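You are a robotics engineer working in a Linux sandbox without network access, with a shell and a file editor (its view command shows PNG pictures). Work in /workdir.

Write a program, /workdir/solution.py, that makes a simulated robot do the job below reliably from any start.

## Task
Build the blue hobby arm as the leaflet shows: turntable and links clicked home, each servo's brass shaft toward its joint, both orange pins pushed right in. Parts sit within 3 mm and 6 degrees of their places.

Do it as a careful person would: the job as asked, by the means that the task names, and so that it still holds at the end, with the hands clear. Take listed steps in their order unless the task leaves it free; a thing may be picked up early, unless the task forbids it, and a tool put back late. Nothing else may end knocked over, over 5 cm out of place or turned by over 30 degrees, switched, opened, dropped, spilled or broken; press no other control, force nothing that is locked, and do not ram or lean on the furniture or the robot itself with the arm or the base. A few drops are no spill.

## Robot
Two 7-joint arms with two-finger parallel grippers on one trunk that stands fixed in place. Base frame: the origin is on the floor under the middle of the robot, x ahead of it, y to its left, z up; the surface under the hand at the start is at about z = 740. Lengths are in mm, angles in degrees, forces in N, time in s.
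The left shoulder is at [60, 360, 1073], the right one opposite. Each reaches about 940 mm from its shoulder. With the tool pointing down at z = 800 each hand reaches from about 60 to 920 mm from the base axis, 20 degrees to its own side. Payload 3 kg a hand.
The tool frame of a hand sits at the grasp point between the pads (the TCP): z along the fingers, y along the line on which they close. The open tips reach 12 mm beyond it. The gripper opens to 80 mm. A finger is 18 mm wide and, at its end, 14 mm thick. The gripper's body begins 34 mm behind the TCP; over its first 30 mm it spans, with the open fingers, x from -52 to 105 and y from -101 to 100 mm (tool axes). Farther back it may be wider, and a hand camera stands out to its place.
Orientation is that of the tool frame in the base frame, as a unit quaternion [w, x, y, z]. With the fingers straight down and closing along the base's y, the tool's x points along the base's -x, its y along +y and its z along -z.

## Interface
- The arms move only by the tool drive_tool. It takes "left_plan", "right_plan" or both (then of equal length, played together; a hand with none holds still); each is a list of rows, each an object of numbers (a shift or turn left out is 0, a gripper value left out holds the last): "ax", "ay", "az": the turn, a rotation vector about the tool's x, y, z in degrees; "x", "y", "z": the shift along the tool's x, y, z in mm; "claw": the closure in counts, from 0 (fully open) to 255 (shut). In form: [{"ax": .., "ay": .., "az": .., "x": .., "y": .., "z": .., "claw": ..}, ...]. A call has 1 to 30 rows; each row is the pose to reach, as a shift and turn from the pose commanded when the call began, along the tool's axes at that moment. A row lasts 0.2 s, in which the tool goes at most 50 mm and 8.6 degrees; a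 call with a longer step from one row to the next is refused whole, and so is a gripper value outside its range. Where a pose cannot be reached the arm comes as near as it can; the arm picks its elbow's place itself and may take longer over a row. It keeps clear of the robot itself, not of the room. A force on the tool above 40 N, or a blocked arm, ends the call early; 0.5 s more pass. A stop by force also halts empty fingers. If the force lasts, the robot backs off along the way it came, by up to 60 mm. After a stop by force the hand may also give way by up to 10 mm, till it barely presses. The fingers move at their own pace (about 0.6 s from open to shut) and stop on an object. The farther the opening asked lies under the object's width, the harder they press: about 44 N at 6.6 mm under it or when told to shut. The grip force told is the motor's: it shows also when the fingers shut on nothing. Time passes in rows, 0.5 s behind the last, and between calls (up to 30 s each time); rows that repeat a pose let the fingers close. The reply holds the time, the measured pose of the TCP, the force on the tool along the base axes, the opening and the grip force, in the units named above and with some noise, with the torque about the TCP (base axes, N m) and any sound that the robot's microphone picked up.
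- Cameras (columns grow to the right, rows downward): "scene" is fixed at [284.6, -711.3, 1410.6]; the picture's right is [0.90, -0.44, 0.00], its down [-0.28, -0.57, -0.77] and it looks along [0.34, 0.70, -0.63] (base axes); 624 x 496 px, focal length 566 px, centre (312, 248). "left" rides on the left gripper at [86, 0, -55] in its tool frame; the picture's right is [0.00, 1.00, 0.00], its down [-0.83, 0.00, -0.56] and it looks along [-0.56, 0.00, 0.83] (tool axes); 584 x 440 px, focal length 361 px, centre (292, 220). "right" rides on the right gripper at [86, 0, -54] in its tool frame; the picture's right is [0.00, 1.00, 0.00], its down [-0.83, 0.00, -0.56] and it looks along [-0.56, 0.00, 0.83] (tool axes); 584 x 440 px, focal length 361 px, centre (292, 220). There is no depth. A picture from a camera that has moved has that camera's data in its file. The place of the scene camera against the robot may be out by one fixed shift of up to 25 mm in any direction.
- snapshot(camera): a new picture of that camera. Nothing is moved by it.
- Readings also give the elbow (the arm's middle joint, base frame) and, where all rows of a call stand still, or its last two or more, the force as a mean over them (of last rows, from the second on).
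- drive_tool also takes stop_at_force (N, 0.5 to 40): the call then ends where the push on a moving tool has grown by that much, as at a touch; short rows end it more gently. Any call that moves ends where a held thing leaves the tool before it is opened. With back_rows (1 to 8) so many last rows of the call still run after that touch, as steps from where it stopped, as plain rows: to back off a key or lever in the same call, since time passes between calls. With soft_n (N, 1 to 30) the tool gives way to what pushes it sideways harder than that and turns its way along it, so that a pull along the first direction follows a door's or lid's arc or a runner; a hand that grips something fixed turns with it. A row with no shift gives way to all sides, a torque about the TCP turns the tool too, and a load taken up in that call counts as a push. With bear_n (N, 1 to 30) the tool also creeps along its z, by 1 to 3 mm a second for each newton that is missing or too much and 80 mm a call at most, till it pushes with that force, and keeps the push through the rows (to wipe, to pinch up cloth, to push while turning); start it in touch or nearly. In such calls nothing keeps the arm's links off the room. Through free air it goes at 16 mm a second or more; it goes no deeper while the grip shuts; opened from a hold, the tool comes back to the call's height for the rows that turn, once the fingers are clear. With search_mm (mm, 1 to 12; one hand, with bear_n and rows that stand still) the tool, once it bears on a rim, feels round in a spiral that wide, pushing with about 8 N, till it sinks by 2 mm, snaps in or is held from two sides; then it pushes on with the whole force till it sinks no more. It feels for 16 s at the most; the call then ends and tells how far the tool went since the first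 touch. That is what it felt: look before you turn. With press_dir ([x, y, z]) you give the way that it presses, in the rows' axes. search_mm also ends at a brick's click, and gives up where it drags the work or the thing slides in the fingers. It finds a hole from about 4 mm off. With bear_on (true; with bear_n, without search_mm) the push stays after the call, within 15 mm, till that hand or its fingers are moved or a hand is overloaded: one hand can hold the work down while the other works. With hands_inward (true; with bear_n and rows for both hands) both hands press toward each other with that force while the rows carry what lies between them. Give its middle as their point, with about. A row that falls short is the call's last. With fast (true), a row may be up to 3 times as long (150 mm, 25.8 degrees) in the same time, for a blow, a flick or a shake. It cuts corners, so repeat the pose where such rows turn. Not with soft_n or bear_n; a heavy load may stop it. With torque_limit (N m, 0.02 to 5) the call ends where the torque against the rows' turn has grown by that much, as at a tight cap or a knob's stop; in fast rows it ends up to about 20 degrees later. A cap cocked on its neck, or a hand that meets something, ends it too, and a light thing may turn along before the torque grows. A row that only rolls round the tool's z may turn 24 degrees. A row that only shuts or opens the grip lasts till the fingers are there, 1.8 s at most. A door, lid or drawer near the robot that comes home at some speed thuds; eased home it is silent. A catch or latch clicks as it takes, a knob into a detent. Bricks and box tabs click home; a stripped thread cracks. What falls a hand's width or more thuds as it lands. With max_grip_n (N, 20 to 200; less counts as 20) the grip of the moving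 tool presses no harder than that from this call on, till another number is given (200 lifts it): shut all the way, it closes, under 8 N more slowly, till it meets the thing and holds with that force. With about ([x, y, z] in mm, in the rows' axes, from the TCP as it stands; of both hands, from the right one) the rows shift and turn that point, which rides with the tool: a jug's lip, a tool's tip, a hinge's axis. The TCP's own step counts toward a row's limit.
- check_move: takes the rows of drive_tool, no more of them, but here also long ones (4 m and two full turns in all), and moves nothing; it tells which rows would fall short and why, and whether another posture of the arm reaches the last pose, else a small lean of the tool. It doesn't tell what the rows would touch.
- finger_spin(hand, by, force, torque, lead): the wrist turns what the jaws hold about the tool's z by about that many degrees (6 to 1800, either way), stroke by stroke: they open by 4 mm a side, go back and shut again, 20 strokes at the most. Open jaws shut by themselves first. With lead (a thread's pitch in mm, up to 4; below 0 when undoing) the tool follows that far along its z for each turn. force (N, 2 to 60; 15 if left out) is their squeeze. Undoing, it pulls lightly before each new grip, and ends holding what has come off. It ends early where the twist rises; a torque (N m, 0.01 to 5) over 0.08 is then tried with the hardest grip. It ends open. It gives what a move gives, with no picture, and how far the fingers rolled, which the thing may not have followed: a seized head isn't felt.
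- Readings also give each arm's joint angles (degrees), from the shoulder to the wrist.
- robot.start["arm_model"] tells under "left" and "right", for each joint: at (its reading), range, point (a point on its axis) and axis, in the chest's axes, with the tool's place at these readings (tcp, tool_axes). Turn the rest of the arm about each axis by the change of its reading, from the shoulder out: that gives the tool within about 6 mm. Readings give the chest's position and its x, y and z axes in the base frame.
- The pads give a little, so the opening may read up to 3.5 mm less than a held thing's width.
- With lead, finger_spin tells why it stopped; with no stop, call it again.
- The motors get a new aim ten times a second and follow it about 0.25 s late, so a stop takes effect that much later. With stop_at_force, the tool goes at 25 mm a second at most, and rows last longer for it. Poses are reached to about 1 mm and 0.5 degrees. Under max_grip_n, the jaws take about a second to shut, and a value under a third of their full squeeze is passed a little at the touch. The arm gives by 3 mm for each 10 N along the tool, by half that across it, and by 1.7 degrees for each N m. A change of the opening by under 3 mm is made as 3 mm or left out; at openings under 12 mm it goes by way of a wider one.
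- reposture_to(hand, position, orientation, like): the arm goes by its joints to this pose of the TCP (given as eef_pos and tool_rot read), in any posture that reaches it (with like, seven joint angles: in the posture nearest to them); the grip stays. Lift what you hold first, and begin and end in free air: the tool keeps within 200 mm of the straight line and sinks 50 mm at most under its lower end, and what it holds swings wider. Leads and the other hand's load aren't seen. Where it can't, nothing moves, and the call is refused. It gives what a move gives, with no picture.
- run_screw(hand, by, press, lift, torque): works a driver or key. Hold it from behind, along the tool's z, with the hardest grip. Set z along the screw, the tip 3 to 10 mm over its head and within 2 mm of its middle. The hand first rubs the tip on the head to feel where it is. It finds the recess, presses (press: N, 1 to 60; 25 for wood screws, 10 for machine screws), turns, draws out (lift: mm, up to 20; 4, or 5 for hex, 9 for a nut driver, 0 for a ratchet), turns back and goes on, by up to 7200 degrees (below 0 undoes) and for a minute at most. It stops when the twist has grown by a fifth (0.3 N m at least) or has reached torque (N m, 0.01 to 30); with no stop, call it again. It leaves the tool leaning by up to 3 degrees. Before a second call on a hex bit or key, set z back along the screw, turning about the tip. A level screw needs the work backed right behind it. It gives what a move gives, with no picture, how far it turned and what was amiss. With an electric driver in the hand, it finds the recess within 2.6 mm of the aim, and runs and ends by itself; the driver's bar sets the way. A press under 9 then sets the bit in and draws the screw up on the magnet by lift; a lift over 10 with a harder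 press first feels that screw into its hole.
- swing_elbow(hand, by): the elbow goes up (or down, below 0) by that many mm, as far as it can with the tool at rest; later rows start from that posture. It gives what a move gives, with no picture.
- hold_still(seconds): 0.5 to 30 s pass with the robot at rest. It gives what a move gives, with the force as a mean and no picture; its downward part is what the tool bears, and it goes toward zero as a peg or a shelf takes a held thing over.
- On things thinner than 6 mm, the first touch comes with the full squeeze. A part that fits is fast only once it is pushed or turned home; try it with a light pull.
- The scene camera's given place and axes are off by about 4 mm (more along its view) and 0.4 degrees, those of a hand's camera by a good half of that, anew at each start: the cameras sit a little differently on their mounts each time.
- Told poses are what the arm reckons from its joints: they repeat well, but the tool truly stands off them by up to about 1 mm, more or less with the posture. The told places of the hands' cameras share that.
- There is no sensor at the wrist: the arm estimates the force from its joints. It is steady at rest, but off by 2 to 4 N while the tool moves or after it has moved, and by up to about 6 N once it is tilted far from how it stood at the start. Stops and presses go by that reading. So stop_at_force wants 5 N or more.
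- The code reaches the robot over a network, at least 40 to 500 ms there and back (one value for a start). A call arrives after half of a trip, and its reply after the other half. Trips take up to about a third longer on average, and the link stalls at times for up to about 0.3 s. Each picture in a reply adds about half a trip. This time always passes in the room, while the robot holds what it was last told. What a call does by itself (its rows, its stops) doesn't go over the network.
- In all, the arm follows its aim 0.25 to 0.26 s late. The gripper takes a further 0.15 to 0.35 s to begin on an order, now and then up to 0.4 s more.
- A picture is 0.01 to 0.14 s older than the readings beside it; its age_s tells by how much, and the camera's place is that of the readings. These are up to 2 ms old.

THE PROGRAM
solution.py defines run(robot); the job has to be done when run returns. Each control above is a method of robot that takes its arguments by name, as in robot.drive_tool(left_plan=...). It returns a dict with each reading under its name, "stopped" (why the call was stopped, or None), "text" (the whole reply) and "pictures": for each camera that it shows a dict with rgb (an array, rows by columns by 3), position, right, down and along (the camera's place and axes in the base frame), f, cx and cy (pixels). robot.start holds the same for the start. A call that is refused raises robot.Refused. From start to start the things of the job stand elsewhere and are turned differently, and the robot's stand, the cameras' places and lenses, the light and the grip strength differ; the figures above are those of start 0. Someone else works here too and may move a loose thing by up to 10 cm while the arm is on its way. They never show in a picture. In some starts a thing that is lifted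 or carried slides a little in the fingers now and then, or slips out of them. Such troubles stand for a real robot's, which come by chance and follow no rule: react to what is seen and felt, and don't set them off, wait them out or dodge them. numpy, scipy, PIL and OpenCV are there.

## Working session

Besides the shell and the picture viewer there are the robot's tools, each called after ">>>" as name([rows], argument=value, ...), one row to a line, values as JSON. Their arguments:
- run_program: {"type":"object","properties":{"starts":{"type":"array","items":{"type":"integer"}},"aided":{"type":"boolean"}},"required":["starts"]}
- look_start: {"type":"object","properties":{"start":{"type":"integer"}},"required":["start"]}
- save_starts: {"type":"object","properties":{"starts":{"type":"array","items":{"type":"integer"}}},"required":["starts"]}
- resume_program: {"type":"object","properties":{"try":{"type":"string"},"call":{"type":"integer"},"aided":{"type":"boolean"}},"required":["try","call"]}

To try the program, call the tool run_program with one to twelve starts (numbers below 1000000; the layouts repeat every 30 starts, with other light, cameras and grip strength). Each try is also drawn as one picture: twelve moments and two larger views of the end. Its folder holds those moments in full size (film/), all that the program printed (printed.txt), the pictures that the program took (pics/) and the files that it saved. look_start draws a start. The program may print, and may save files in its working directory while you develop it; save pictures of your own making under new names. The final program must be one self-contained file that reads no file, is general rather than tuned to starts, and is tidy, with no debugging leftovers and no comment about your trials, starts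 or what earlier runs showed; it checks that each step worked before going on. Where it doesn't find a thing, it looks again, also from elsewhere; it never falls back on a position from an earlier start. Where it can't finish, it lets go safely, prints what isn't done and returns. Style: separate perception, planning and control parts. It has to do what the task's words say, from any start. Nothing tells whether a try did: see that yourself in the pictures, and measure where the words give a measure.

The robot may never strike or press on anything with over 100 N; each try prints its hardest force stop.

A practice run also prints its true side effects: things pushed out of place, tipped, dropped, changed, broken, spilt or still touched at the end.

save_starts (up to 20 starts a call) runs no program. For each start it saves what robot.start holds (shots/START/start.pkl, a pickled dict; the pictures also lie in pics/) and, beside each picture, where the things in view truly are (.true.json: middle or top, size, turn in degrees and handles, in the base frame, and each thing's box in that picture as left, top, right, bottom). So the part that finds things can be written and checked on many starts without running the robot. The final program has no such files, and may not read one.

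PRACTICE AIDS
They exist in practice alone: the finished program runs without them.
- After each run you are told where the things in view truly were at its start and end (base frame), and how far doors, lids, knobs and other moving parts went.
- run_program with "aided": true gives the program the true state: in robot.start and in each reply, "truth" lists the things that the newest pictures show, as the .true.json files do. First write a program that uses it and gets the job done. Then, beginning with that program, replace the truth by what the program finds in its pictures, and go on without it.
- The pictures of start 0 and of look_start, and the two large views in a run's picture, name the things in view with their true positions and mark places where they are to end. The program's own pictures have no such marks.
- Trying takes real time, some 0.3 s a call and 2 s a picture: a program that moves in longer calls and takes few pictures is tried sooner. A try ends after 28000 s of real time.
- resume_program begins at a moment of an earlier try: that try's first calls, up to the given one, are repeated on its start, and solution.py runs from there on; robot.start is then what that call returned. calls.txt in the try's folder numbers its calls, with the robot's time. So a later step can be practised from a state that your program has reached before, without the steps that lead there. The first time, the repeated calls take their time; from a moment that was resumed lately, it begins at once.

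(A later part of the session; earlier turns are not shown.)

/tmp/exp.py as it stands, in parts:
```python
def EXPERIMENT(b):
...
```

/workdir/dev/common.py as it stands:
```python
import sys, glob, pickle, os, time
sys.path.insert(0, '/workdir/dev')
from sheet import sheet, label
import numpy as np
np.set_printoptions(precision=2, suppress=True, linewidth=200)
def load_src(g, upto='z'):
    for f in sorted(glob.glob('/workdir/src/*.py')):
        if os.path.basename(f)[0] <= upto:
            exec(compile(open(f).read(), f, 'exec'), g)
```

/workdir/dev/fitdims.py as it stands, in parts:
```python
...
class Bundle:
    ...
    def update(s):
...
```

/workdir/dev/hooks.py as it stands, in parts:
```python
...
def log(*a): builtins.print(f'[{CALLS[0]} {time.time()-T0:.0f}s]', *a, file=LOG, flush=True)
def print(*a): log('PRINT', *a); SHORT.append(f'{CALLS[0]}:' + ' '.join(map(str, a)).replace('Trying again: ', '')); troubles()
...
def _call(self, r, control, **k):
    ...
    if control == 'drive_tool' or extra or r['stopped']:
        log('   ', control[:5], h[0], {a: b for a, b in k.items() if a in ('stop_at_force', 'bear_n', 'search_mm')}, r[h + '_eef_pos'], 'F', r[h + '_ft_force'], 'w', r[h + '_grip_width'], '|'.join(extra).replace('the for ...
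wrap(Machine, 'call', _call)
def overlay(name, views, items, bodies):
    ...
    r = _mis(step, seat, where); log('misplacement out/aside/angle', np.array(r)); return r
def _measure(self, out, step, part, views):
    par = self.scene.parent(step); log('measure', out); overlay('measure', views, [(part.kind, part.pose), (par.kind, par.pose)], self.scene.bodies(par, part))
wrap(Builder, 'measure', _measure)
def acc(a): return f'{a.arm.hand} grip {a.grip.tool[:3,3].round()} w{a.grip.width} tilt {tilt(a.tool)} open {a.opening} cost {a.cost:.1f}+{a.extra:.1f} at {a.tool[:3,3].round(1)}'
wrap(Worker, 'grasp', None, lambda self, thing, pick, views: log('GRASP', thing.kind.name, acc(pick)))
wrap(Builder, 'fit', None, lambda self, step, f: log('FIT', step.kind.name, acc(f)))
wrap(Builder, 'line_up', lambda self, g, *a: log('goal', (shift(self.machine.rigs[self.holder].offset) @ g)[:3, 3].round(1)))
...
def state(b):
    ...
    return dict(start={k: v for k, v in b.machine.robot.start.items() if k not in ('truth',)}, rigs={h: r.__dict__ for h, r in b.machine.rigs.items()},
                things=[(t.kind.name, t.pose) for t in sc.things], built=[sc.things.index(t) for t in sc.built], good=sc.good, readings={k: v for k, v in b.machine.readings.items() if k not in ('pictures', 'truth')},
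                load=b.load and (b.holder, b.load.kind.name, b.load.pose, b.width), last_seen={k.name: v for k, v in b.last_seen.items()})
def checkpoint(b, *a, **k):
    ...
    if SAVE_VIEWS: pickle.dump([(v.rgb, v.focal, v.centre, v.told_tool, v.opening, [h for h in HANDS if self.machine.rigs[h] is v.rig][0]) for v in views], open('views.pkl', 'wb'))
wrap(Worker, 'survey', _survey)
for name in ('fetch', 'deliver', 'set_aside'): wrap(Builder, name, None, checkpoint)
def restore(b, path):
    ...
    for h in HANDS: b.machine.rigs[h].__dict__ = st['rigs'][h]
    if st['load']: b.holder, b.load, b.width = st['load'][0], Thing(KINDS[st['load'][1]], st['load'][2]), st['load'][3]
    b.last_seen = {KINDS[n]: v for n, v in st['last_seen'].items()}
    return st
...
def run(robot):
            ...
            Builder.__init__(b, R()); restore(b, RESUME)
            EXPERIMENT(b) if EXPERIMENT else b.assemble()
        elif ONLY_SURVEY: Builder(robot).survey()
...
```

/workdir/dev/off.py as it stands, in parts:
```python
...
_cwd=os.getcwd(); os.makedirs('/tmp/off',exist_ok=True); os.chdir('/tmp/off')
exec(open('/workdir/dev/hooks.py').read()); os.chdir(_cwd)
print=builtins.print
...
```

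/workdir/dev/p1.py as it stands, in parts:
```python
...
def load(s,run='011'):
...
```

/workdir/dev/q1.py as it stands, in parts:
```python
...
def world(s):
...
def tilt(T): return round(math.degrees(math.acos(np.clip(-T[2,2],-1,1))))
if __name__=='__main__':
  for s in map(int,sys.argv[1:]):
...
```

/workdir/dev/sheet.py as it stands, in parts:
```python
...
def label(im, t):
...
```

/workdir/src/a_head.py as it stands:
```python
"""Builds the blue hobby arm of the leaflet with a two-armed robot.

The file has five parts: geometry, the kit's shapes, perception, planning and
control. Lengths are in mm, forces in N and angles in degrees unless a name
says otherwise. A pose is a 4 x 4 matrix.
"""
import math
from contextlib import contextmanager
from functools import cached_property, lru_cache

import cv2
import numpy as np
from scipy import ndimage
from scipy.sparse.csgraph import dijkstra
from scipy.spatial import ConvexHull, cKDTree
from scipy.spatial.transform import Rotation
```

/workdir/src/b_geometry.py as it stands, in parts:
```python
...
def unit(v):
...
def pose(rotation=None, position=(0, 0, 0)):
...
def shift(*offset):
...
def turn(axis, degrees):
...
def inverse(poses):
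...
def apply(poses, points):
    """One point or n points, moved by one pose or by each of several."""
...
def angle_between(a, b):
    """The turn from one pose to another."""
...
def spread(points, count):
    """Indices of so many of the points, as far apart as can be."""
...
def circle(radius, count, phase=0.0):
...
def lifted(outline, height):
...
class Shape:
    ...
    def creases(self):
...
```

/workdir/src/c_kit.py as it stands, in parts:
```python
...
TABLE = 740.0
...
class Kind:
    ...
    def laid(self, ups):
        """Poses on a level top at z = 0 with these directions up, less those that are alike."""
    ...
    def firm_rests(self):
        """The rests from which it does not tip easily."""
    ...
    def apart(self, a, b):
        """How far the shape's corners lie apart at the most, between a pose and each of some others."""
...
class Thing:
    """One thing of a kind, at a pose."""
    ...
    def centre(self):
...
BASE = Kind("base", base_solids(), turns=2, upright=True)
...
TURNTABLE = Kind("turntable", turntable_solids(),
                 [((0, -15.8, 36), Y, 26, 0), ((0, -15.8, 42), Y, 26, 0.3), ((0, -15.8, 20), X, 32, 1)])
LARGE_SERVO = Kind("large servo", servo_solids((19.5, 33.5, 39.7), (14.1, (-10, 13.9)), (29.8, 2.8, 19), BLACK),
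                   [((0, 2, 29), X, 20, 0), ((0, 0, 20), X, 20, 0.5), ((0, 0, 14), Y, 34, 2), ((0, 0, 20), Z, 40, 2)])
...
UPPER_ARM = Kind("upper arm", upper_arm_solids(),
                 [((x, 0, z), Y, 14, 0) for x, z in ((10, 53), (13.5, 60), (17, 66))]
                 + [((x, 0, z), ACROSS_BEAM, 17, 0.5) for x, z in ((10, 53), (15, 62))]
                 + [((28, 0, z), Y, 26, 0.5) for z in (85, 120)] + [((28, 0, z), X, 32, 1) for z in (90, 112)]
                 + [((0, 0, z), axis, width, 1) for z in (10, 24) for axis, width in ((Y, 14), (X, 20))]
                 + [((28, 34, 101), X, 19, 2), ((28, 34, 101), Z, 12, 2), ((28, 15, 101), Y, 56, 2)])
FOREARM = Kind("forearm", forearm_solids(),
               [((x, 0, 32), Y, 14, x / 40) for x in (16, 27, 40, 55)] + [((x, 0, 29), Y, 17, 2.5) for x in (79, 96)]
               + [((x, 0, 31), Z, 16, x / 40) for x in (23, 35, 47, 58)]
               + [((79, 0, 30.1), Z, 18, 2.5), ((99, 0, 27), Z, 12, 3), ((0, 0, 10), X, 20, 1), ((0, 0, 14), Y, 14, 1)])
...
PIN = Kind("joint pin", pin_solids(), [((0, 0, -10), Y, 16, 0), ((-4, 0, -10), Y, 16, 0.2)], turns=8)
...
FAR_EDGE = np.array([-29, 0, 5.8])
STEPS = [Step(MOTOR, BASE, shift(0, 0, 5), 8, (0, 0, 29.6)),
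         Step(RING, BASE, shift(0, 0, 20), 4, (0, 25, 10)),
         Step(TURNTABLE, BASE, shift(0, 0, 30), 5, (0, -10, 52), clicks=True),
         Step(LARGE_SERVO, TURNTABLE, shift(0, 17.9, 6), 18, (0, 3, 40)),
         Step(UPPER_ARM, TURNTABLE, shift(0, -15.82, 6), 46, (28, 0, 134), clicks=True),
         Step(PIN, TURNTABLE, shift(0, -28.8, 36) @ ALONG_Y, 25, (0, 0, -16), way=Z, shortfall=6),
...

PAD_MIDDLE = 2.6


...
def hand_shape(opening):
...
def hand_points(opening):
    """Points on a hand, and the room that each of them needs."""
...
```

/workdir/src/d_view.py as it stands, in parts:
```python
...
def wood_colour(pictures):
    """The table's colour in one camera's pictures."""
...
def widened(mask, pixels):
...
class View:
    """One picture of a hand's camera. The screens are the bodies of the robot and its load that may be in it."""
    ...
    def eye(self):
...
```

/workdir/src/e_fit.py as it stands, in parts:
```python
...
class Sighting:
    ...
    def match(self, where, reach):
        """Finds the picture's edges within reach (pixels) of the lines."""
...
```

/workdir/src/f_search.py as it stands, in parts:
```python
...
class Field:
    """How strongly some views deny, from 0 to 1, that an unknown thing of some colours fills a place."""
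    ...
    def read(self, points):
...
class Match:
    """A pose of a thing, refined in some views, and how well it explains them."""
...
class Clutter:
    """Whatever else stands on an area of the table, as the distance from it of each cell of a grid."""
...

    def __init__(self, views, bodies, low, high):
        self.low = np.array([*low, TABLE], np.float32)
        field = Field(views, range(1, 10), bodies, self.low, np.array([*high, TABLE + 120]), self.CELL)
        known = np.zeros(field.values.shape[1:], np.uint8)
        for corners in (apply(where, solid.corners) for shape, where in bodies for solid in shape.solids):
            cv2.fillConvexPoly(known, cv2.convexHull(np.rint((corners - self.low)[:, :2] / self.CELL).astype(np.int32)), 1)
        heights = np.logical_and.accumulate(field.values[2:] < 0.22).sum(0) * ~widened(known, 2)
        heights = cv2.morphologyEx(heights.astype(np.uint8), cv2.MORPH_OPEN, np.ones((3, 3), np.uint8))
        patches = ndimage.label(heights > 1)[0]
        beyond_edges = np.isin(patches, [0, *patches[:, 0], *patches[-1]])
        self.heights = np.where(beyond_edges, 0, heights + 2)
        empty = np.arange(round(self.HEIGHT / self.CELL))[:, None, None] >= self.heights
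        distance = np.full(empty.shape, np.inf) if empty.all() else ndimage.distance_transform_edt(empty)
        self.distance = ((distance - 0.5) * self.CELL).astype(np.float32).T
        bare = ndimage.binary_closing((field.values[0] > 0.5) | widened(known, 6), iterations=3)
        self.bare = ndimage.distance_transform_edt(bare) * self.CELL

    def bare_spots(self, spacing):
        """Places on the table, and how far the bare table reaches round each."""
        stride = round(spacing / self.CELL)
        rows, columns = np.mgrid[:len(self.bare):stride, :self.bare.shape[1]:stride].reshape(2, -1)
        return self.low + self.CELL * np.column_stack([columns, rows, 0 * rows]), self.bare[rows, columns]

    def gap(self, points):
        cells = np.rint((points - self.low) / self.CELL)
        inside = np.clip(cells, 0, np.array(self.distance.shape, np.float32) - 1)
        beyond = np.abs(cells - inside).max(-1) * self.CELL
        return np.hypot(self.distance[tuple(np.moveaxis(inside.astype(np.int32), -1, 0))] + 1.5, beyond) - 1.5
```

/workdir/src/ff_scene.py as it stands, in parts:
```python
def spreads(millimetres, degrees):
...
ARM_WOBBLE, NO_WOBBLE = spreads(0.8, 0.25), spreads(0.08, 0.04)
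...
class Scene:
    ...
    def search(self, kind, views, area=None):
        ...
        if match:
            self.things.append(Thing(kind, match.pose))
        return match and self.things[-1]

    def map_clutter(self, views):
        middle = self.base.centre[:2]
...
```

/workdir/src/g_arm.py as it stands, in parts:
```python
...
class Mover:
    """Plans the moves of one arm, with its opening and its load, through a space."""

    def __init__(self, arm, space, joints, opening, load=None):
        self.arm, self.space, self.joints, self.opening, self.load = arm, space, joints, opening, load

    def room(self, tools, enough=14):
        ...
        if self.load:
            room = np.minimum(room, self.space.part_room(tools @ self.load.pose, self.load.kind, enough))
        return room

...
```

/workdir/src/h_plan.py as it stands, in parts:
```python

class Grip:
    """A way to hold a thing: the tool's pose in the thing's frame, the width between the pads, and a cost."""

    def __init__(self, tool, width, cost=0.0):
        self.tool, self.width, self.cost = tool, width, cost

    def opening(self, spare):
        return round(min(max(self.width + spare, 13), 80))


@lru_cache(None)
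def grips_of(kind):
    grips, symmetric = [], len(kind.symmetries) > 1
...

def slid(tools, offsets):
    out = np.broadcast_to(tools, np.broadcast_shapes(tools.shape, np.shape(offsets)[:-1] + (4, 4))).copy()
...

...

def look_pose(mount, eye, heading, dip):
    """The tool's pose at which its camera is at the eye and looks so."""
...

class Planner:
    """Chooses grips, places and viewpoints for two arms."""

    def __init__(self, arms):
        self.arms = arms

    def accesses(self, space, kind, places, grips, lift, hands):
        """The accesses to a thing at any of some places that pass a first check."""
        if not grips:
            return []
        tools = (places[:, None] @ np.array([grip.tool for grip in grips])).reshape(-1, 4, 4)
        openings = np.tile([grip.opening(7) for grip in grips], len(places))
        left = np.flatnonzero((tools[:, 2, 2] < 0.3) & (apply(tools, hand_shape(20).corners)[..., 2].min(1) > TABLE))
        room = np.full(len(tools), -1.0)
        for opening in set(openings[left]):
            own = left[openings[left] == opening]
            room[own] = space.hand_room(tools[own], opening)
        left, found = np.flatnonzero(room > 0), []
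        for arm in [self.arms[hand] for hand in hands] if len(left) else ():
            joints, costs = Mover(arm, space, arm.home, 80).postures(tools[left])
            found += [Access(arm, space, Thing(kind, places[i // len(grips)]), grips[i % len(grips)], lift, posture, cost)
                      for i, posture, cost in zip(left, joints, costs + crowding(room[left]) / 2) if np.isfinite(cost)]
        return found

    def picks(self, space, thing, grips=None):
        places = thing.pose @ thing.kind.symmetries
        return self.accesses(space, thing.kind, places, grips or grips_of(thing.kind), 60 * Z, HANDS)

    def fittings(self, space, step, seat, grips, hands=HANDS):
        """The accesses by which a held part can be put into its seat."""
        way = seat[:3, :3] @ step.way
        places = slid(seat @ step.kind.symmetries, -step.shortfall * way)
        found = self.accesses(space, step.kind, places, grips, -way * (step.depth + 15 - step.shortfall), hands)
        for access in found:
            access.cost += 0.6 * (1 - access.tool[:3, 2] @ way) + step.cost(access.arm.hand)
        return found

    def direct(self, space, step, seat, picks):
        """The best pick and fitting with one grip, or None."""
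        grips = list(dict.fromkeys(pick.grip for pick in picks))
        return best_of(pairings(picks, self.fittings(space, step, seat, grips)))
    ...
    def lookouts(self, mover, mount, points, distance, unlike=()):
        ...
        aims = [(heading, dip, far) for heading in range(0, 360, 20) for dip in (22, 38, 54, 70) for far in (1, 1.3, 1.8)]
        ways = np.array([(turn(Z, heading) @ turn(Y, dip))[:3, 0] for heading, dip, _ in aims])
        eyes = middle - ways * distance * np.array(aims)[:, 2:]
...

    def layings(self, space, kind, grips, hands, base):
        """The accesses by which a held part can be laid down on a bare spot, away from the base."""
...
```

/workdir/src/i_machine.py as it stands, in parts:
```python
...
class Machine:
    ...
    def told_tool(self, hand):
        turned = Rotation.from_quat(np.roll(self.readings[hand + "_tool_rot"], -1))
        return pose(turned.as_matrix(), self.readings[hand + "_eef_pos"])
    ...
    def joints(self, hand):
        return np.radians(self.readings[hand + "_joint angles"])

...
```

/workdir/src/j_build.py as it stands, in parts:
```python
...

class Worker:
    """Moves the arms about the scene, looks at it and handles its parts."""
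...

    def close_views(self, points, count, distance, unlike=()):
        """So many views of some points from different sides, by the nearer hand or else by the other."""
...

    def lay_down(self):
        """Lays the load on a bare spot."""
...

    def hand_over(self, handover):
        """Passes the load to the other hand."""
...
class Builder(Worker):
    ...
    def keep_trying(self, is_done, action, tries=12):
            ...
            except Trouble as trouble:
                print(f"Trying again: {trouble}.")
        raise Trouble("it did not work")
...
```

View /workdir/m.png

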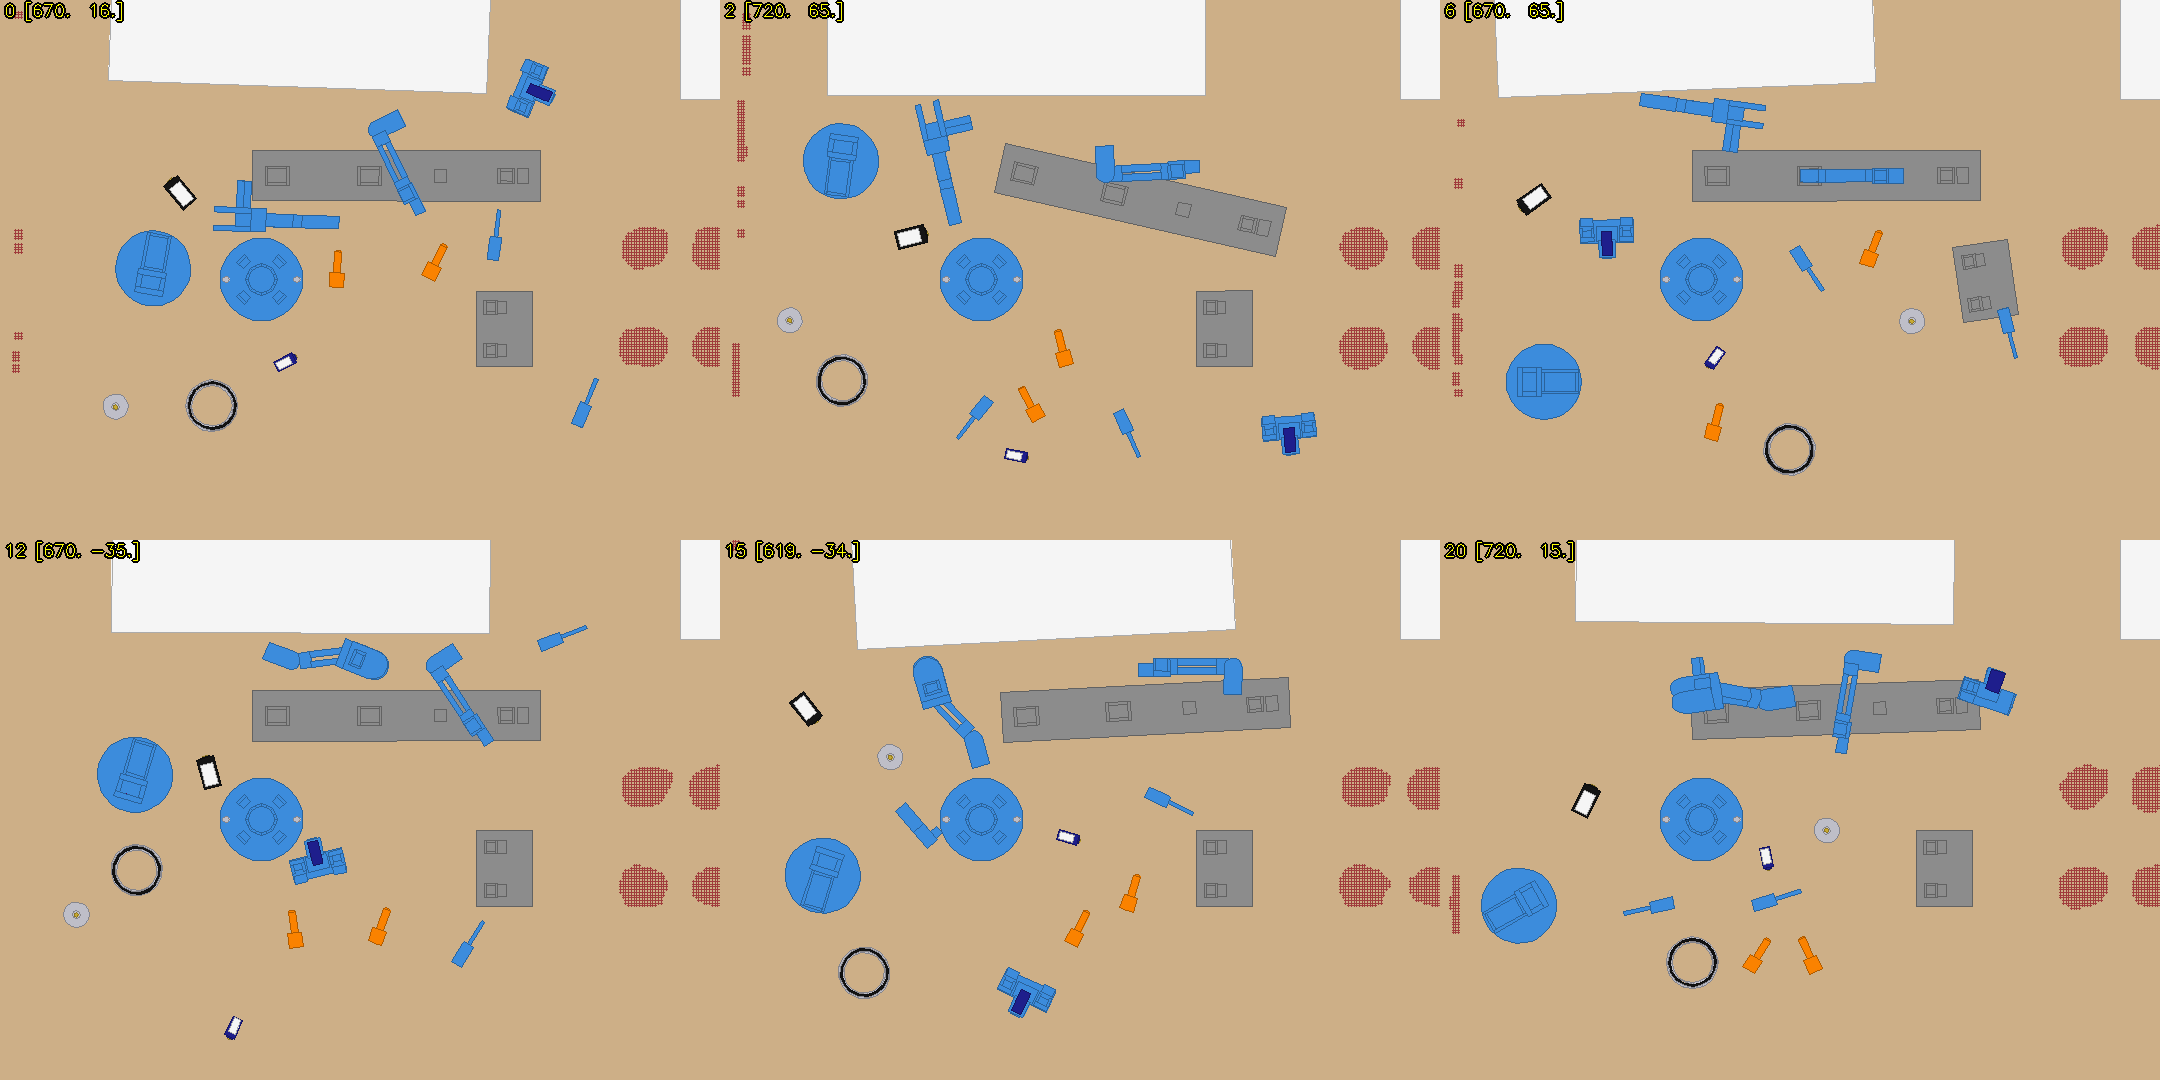

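```bash
cd /workdir; cat > dev/ed.py <<'EOF'
def sub(path, old, new):
    s=open(path).read(); assert s.count(old)==1, (path, old, s.count(old)); open(path,'w').write(s.replace(old,new))
def between(path, a, b, new):
    s=open(path).read(); i=s.index(a); j=s.index(b,i) if b else len(s); open(path,'w').write(s[:i]+new+s[j:])
EOF
python3 - <<'EOF'
import sys; sys.path.insert(0,'dev')
from ed import *
# ---- clutter that can be cleared
between('src/f_search.py','    def __init__(self, views, bodies, low, high):\n        self.low = np.array([*low, TABLE], np.float32)','    def bare_spots','''    def __init__(self, views, bodies, low, high):
        self.low = np.array([*low, TABLE], np.float32)
        field = Field(views, range(1, 10), bodies, self.low, np.array([*high, TABLE + 120]), self.CELL)
        self.heights = np.logical_and.accumulate(field.values[2:] < 0.22).sum(0).astype(np.uint8)
        known = self.footprint(bodies)
        heights = cv2.morphologyEx(self.heights * ~widened(known, 2), cv2.MORPH_OPEN, np.ones((3, 3), np.uint8))
        patches = ndimage.label(heights > 1)[0]
        beyond_edges = np.isin(patches, [0, *patches[:, 0], *patches[-1]])
        self.heights = np.where(beyond_edges, 0, heights + 2)
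        self.distance = self.distances()
        bare = ndimage.binary_closing((field.values[0] > 0.5) | widened(known, 6), iterations=3)
        self.bare = ndimage.distance_transform_edt(bare) * self.CELL

    def footprint(self, bodies):
        mask = np.zeros(self.heights.shape, np.uint8)
        for corners in (apply(where, solid.corners) for shape, where in bodies for solid in shape.solids):
            cells = np.rint((corners - self.low)[:, :2] / self.CELL).astype(np.int32)
            cv2.fillConvexPoly(mask, cv2.convexHull(cells), 1)
        return mask

    def distances(self):
        empty = np.arange(round(self.HEIGHT / self.CELL))[:, None, None] >= self.heights
        distance = np.full(empty.shape, np.inf) if empty.all() else ndimage.distance_transform_edt(empty)
        return ((distance - 0.5) * self.CELL).astype(np.float32).T

    def explain(self, body):
        """Takes out what has turned out to be a known thing."""
        covered = widened(self.footprint([body]), 4) & (self.heights > 0)
        if covered.any():
            self.heights[covered] = 0
            self.distance = self.distances()

''')
sub('src/ff_scene.py','''            self.things.append(Thing(kind, match.pose))
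''','''            self.things.append(Thing(kind, match.pose))
            if self.clutter:
                self.clutter.explain(self.things[-1].body)
''')
# ---- planning
sub('src/g_arm.py','''    """Plans the moves of one arm, with its opening and its load, through a space."""

    def __init__(self, arm, space, joints, opening, load=None):
        self.arm, self.space, self.joints, self.opening, self.load = arm, space, joints, opening, load
''','''    """Plans the moves of one arm through a space, with its opening and its load, which may be off by the doubt."""

    def __init__(self, arm, space, joints, opening, load=None, doubt=0):
        self.arm, self.space, self.joints, self.opening = arm, space, joints, opening
        self.load, self.doubt = load, doubt
''')
sub('src/g_arm.py','''            room = np.minimum(room, self.space.part_room(tools @ self.load.pose, self.load.kind, enough))
''','''            round_load = self.space.part_room(tools @ self.load.pose, self.load.kind, enough + self.doubt)
            room = np.minimum(room, round_load - self.doubt)
''')
between('src/h_plan.py','class Grip:','    def opening','''class Grip:
    """A way to hold a thing: the tool's pose in the thing's frame, the width between the pads, and a cost.
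    In a rough grip the thing may turn as the jaws close."""

    def __init__(self, tool, width, cost=0.0, is_rough=False):
        self.tool, self.width, self.cost, self.is_rough = tool, width, cost, is_rough

    def explains(self, opening):
        """Whether shut jaws that read this opening hold the thing so."""
        return max(0 if self.is_rough else self.width - 4.5, EMPTY_JAWS) < opening < self.width + 3

''')
sub('src/c_kit.py','PAD_MIDDLE = 2.6\n','PAD_MIDDLE, EMPTY_JAWS = 2.6, 0.8\n')
sub('src/h_plan.py','def slid(tools','''def pinches(thing):
    """Rough grips, from all directions above a thing, on whatever of it comes between the pads."""
    points, normals, _ = thing.kind.skin
    leans = [np.eye(4)] + [turn(Z, heading) @ turn(Y, -tilt) for tilt in (14, 28, 40) for heading in range(0, 360, 30)]
    turns = np.array([lean @ pose(DOWNWARD) @ turn(Z, roll) for lean in leans for roll in range(0, 360, 20)])
    spots, grips = spread(points, 40), []
    for axes in (inverse(thing.pose) @ turns)[:, :3, :3]:
        local, facing = points @ axes, normals @ axes[:, 1]
        centres = local[spots] - 5 * Z
        between = (np.abs(local - centres[:, None] - (0, 0, 1.5)) < (9, 34, 8.5)).all(2)
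        contacts, squareness = [], 1
        for side in (-1, 1):
            out = np.where(between, side * local[:, 1], -np.inf)
            touched = (out > out.max(1, keepdims=True) - 3) & (side * facing > 0.8)
            counts = np.maximum(touched.sum(1), 1)
            contacts.append(touched @ local / counts[:, None])
            contacts[-1][:, 1] = side * out.max(1)
            squareness = np.minimum(squareness, touched @ (side * facing) / counts * (counts > 4))
        span = contacts[1] - contacts[0]
        centres[:, 1] = (contacts[0] + contacts[1])[:, 1] / 2
        levers = np.linalg.norm(centres @ axes.T - thing.kind.mass_centre, axis=1)
        for i in np.flatnonzero((squareness > 0) & (np.hypot(span[:, 0], span[:, 2]) < 0.35 * span[:, 1] + 2)):
            cost = 15 * (1 - squareness[i]) + levers[i] / 40
            grips.append(Grip(pose(axes, axes @ centres[i]), round(span[i, 1] + 1), cost, is_rough=True))
    return grips


def slid(tools''')
between('src/h_plan.py','class Planner:','    def fittings','''class Planner:
    """Chooses grips, places and viewpoints for two arms. It shuns the poses of the tool that have failed."""

    def __init__(self, arms):
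        self.arms, self.failed = arms, []

    def shunning(self, tools):
        return sum(3.0 * (np.linalg.norm((tools - bad)[:, :3, 3], axis=1) < 8) * (angle_between(tools, bad) < 25)
                   for bad in self.failed)

    def accesses(self, space, kind, places, grips, lift, hands):
        """The accesses to a thing at any of some places that pass a first check."""
        if not grips:
            return []
        tools = (places[:, None] @ np.array([grip.tool for grip in grips])).reshape(-1, 4, 4)
        openings = np.tile([grip.opening(7) for grip in grips], len(places))
        lowest = apply(tools[:, 2:3, :3][..., None, :, :][:, 0] * 0 + tools, hand_shape(20).corners) if False else None
        left = np.flatnonzero((tools[:, 2, 2] < 0.3) & ((tools[:, 2, :3] @ hand_shape(20).corners.T).min(1) > TABLE - tools[:, 2, 3]))
        room = np.full(len(tools), -1.0)
        for opening in set(openings[left]):
            own = left[openings[left] == opening]
            room[own] = space.hand_room(tools[own], opening)
        left, found = np.flatnonzero(room > 0), []
        for arm in [self.arms[hand] for hand in hands] if len(left) else ():
            joints, costs = Mover(arm, space, arm.home, 80).postures(tools[left])
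            costs += crowding(room[left]) / 2 + self.shunning(tools[left])
            found += [Access(arm, space, Thing(kind, places[place]), grips[grip], lift, posture, cost)
                      for place, grip, posture, cost in zip(*divmod(left, len(grips)), joints, costs) if cost < np.inf]
        return found

    def picks(self, space, thing, lift=60 * Z):
        return self.accesses(space, thing.kind, thing.pose @ thing.kind.symmetries, grips_of(thing.kind), lift, HANDS)

    def rough_picks(self, space, thing):
        grips = pinches(thing)
        by_width = {}
        for grip in grips:
            by_width.setdefault(grip.opening(7), []).append(grip)
        clear = []
        for opening, alike in by_width.items():
            points, needs = hand_points(opening)
            gaps = thing.kind.shape.gap(apply(np.array([grip.tool for grip in alike], np.float32), points[needs < 5]), 4)
            clear += [grip for grip, room in zip(alike, (gaps - needs[needs < 5]).min(1)) if room > 0]
        return self.accesses(space, thing.kind, thing.pose[None], clear, 80 * Z, HANDS)

''')
sub('src/h_plan.py','''        lowest = apply(tools[:, 2:3, :3][..., None, :, :][:, 0] * 0 + tools, hand_shape(20).corners) if False else None
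        left = np.flatnonzero((tools[:, 2, 2] < 0.3) & ((tools[:, 2, :3] @ hand_shape(20).corners.T).min(1) > TABLE - tools[:, 2, 3]))
''','''        lowest = tools[:, 2, 3] + (tools[:, 2, :3] @ hand_shape(20).corners.T).min(1)
        left = np.flatnonzero((tools[:, 2, 2] < 0.3) & (lowest > TABLE))
''')
EOF
cd dev; cat > q4.py <<'EOF'
from q1 import *
for s,kind in ((6,UPPER_ARM),(20,UPPER_ARM),(2,FOREARM),(15,FOREARM),(12,UPPER_ARM),(0,PIN)):
    things,cl,st,_=world(s); pl=Planner({h:Arm(st,h) for h in HANDS})
    thing=[t for t in things if t.kind is kind][0]; sp=Space([t.body for t in things if t is not thing],cl)
    t0=time.time(); g=pinches(thing); t1=time.time(); p=pl.rough_picks(sp,thing); t2=time.time()
    for a in p: a.cost+=a.grip.cost
    b=best_of(p); t3=time.time()
    print(s,kind.name,len(g),len(p),f'{t1-t0:.1f} {t2-t1:.1f} {t3-t2:.1f}', b and (b.arm.hand,b.grip.tool[:3,3].round(),b.grip.tool[:3,1],b.grip.width,tilt(b.tool),round(b.cost,1),round(b.grip.cost,1),round(b.extra,1)), sum(np.isfinite(a.extra) for a in p[:200]),flush=True)
EOF
export OMP_NUM_THREADS=1 OPENBLAS_NUM_THREADS=1; python3 q4.py
```

```text
6 upper arm 4594 0 4.2 10.2 0.0 None 0
20 upper arm 3624 0 4.3 6.0 0.0 None 0
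2 forearm 5372 0 3.8 4.5 0.0 None 0
15 forearm 5506 0 3.5 2.9 0.0 None 0
12 upper arm 5074 0 2.9 6.4 0.0 None 0
0 joint pin 8212 0 0.7 1.3 0.0 None 0
```

```bash
cd /workdir; sed -i 's/points\[needs < 5\]), 4)/points[needs < 5]), 5)/' src/h_plan.py; cd dev; export OMP_NUM_THREADS=1 OPENBLAS_NUM_THREADS=1; python3 q4.py
```

```text
6 upper arm 4594 34 4.8 9.4 0.2 ('left', array([40., 41., 99.]), array([-0.16, -0.2 , -0.97]), 15, 14, np.float64(2.0), np.float64(1.7), 0.2) 34
20 upper arm 3624 18 3.9 6.1 0.2 ('left', array([ 38., -18., 107.]), array([ 0.2 , -0.  , -0.98]), 58, 40, np.float64(2.6), np.float64(2.2), 0.2) 17
2 forearm 5372 69 4.2 5.5 0.1 ('right', array([-0., 10.,  4.]), array([-1.  , -0.03, -0.05]), 21, 28, np.float64(1.7), np.float64(1.1), 0.3) 69
15 forearm 5506 33 3.5 5.3 0.2 ('right', array([-1., 11.,  8.]), array([ 0.94, -0.03, -0.34]), 26, 0, np.float64(2.2), np.float64(2.0), 0.3) 33
12 upper arm 5074 85 4.0 6.9 0.0 ('right', array([ 18.,  45., 102.]), array([-0.03,  0.16, -0.99]), 14, 14, np.float64(1.7), np.float64(1.5), 0.2) 83
0 joint pin 8212 449 0.7 2.7 0.0 ('right', array([ -0., -11.,  -4.]), array([-1.  ,  0.  , -0.06]), 18, 0, np.float64(0.5), np.float64(0.3), 0.2) 200
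```

```bash
cd /workdir; python3 - <<'EOF'
import sys; sys.path.insert(0,'dev')
from ed import *
between('src/h_plan.py','def pinches(thing)','def slid(tools','''def pinches(thing):
    """Rough grips, from all directions above a thing, on whatever of it comes between the pads."""
    points, normals, _ = thing.kind.skin
    leans = [np.eye(4)] + [turn(Z, heading) @ turn(Y, tilt) for tilt in (14, 28, 40) for heading in range(0, 360, 30)]
    turns = np.array([lean @ pose(DOWNWARD) @ turn(Z, roll) for lean in leans for roll in range(0, 360, 20)])
    spots, grips = spread(points, 50), []
    for axes in (inverse(thing.pose) @ turns)[:, :3, :3]:
        local, facing = points @ axes, normals @ axes[:, 1]
        centres = local[spots] - 5 * Z
        between = (np.abs(local - centres[:, None] - 1.5 * Z) < (9, 34, 8.5)).all(2)
        contacts, costs = [], 0
        for side in (-1, 1):
            out = np.where(between, side * local[:, 1], -np.inf)
            touched = (out > out.max(1, keepdims=True) - 3) & (side * facing > 0.8)
            counts = np.maximum(touched.sum(1), 1)
            contacts.append(touched @ local / counts[:, None])
            contacts[-1][:, 1] = side * out.max(1)
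            costs += np.where(counts > 4, 8 / counts + 8 * (1 - touched @ (side * facing) / counts), np.inf)
        span, centres[:, 1] = contacts[1] - contacts[0], (contacts[0] + contacts[1])[:, 1] / 2
        costs += np.linalg.norm(centres @ axes.T - thing.kind.mass_centre, axis=1) / 40
        opposed = np.isfinite(costs) & (np.hypot(span[:, 0], span[:, 2]) < 0.35 * span[:, 1] + 2)
        grips += [Grip(pose(axes, axes @ centres[i]), round(span[i, 1] + 1), costs[i], is_rough=True)
                  for i in np.flatnonzero(opposed)]
    return grips


''')
between('src/h_plan.py','    def rough_picks','    def fittings','''    def rough_picks(self, space, thing):
        found = self.accesses(space, thing.kind, thing.pose[None], pinches(thing), 80 * Z, HANDS)
        return [pick for pick in found
                if Space([thing.body]).hand_room(pick.tool[None], pick.grip.opening(7))[0] > 0]

''')
sub('src/h_plan.py','''    def picks(self, space, thing, lift=60 * Z):
''','''    def picks(self, space, thing, lift=60 * Z):
''')
between('src/h_plan.py','    def layings(self',None,'''    def layings(self, space, thing, grips, hands, base):
        """The accesses by which a thing can be laid down on a bare spot away from the base: so that it rests
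        firmly, best of all as it is used, or else as it is turned now."""
        kind, (spots, room) = thing.kind, space.clutter.bare_spots(18)
        radius = kind.shape.radius
        for shape, where in space.bodies:
            room = np.minimum(room, cKDTree(apply(where, shape.creases[0])[:, :2]).query(spots[:, :2])[0])
        from_base = np.linalg.norm((spots - base.centre)[:, :2], axis=1)
        worth = (np.minimum(room - radius, 70) - np.maximum(190 + radius / 2 - from_base, 0)
                 - 0.15 * np.linalg.norm((spots - (450, 0, 0))[:, :2], axis=1))
        worth[(room < radius + 12) | (spots[:, 0] > base.centre[0])] = -np.inf
        rests = [*kind.firm_rests, *kind.laid([(thing.pose[2, :3], 1)])]
        turned = np.array([turn(Z, yaw) @ shift(*-apply(rest, kind.shape.centre)[:2], 0.5) @ rest @ same
                           for rest in rests for yaw in range(0, 360, 30)
                           for same in kind.symmetries[:8 if kind is PIN else 2]])
        places = []
        while len(places) < 3 and np.isfinite(worth.max()):
            places.append(slid(turned, spots[worth.argmax()]))
            worth[np.linalg.norm(spots - spots[worth.argmax()], axis=1) < 80] = -np.inf
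        found = self.accesses(space, kind, np.vstack(places), grips, 60 * Z, hands) if places else []
        for laying in found:
            up = laying.thing.pose[2, :3]
            laying.cost += 0.7 * (up[2] < 0.9) + 4 * ((kind.firm_rests[:, 2, :3] @ up).max() < 0.99)
        return found
''')
between('src/j_build.py','class Worker:',None,'''class Observer:
    """Moves the arms through free air and looks at the scene."""

    def __init__(self, robot):
        self.machine = Machine(robot)
        self.planner = Planner(self.machine.arms)
        self.scene, self.unseen = None, unseen_space(800)
        self.holder = self.load = self.grip = None
        self.last_seen = {}

    def space(self, *without):
        return self.unseen or Space(self.scene.bodies(*without), self.scene.clutter)

    @property
    def held(self):
        """The load as a thing in the room."""
        return Thing(self.load.kind, self.machine.tool(self.holder) @ self.load.pose)

    def mover(self, hand, *without):
        machine, idle = self.machine, other(hand)
        space = self.space(*without).beside(machine.arms[idle], machine.joints(idle), machine.opening(idle))
        mover = Mover(machine.arms[hand], space.plus(self.held.body) if self.holder == idle else space,
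                      machine.joints(hand), machine.opening(hand))
        if self.holder == hand:
            mover.load, mover.doubt = self.load, 25 * self.grip.is_rough
        return mover

    def helper(self, hand, tools, *without):
        """A mover for the other hand that keeps clear of this hand at some poses near its own."""
        mover, arm = self.mover(other(hand), *without), self.machine.arms[hand]
        for posture in arm.solve(np.array(tools), self.machine.joints(hand), ease=False, margin=3)[0]:
            mover.space = mover.space.beside(arm, posture, min(self.machine.opening(hand) + 14, 80))
        return mover

    def travel(self, hand, tool, joints):
        if not self.machine.travel(self.mover(hand), tool, joints):
            raise Trouble(f"the {hand} arm has no free way")

    def try_travel(self, hand, tool):
        """Goes to a pose in any posture; returns whether it could."""
        mover = self.mover(hand)
        (joints,), (cost,) = mover.postures(tool[None])
        return np.isfinite(cost) and mover.room(tool[None])[0] > 5 and self.machine.travel(mover, tool, joints)

    def park(self, hand):
        aside = pose(DOWNWARD, (330, 580 * SIDE[hand], 1130))
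        if np.linalg.norm((self.machine.tool(hand) - aside)[:3, 3]) > 20 and not self.try_travel(hand, aside):
            raise Trouble(f"the {hand} arm cannot get out of the way")

    def view(self, hand):
        machine, idle = self.machine, other(hand)
        screen = hand_shape(round(machine.opening(idle))), machine.tool(idle)
        return View(machine.picture(hand), machine.rigs[hand], machine.opening(hand), [screen])

    def views_from(self, hand, looks):
        """Views from those of some camera places (eye, heading, dip) that the hand can get to."""
        self.park(other(hand))
        mount = self.machine.rigs[hand].mount
        return [self.view(hand) for look in looks if self.try_travel(hand, look_pose(mount, *look))]

    def high_views(self, hand, origin, places):
        return self.views_from(hand, [((origin[0] + x, origin[1] + y, SURVEY_HEIGHT), heading, dip)
                                      for x, y, heading, dip in places])

    def look_at(self, mover, points, distance, unlike=()):
        """Takes a hand to where its camera sees some points well; returns whether it could."""
        hand = mover.arm.hand
        lookouts = self.planner.lookouts(mover, self.machine.rigs[hand].mount, points, distance, unlike)
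        return any(self.machine.travel(self.mover(hand), tool, joints) for tool, joints in lookouts[:6])

    def close_views(self, points, count, distance, unlike=()):
        """So many views of some points from different sides, by the nearer hand or else by the other."""
        views, nearer = [], HANDS[int(points[:, 1].mean() < 0)]
        for hand in (nearer, other(nearer)):
            while len(views) < count:
                self.park(other(hand))
                if not self.look_at(self.mover(hand), points, distance, [view.eye for view in [*unlike, *views]]):
                    break
                views.append(self.view(hand))
        return views

    def survey(self):
        """Finds the base, calibrates the cameras on it, and finds all else on the table."""
        views, base = [], None
        for places in zip(*FIRST_LOOKS.values()):
            if not base:
                for hand, place in zip(FIRST_LOOKS, places):
                    views += self.high_views(hand, (0, 0), [place])
                for rig in self.machine.rigs.values():
                    rig.wood = wood_colour([view.rgb for view in views if view.rig is rig])
                base = find_base(views)
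        if not base:
            raise Trouble("the base is nowhere to be seen")
        self.unseen = unseen_space(base.centre[0] + 180)
        for hand in HANDS:
            views += self.high_views(hand, base.centre, SURVEY[hand])
            aims = [(-SIDE[hand] * heading, dip, far) for heading, dip, far in BASE_LOOKS]
            views += self.views_from(hand, [(base.centre - far * sight(heading, dip), heading, dip)
                                            for heading, dip, far in aims])
        self.scene = Scene(base, views)
        for kind in self.scene.missing():
            self.scene.search(kind, views)
        self.scene.map_clutter(views)
        self.unseen = None
        return views

    def find(self, kind, near):
        """Looks for a thing: first round a place, then everywhere."""
        views = self.close_views(lifted(circle(70, 12) + near[:2], TABLE + 10), 3, 300)
        if self.scene.search(kind, views, near[:2] + np.array([[-170], [170]])):
            return
        for hand in HANDS:
            views += self.high_views(hand, self.scene.base.centre, SURVEY[hand])
        if not self.scene.search(kind, views):
            raise Trouble(f"the {kind.name} is nowhere to be seen")

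    def forget(self, thing):
        """Takes a thing out of the scene, to be looked for again."""
        self.scene.things.remove(thing)
        self.last_seen[thing.kind] = thing.centre

    def review(self, thing, views):
        """Corrects the pose of a loose thing, which the last of some views must show; returns the match."""
        match = self.scene.review(thing, views)
        if not match or not match.fits(views[-1]):
            self.forget(thing)
            raise Trouble(f"the {thing.kind.name} is not where it was")
        return match

    def inspect(self, thing):
        """Takes a close look at a loose thing, and returns the views."""
        views = self.close_views(thing.probes, 1, 110 + 1.2 * thing.kind.shape.radius)
        if views:
            self.review(thing, views)
        return views


class Handler(Observer):
    """Picks things up, passes them on and lays them down. The load's pose is in the frame of the holder's tool."""

    @contextmanager
    def attempt(self, tool):
        """Has the planner shun a pose of the tool if what is done there fails."""
        try:
            yield
        except Trouble:
            self.planner.failed.append(tool)
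            raise

    def take(self, hand, kind, grip):
        self.holder, self.load = hand, Thing(kind, inverse(grip.tool))
        self.grip = Grip(grip.tool, grip.width, is_rough=grip.is_rough)

    def check_load(self):
        """Notices if the load has slipped out, or has turned so that the jaws have another opening."""
        if not self.load:
            return
        opening, held = self.machine.opening(self.holder), self.held
        if opening < EMPTY_JAWS:
            self.last_seen[held.kind] = held.centre
            self.holder = self.load = self.grip = None
            raise Trouble(f"the {held.kind.name} slipped out")
        if not self.grip.explains(opening):
            self.grip = Grip(self.grip.tool, opening + 2, is_rough=True)
            raise Trouble(f"the {held.kind.name} has turned in the jaws")

    def see_load(self, views, wobble):
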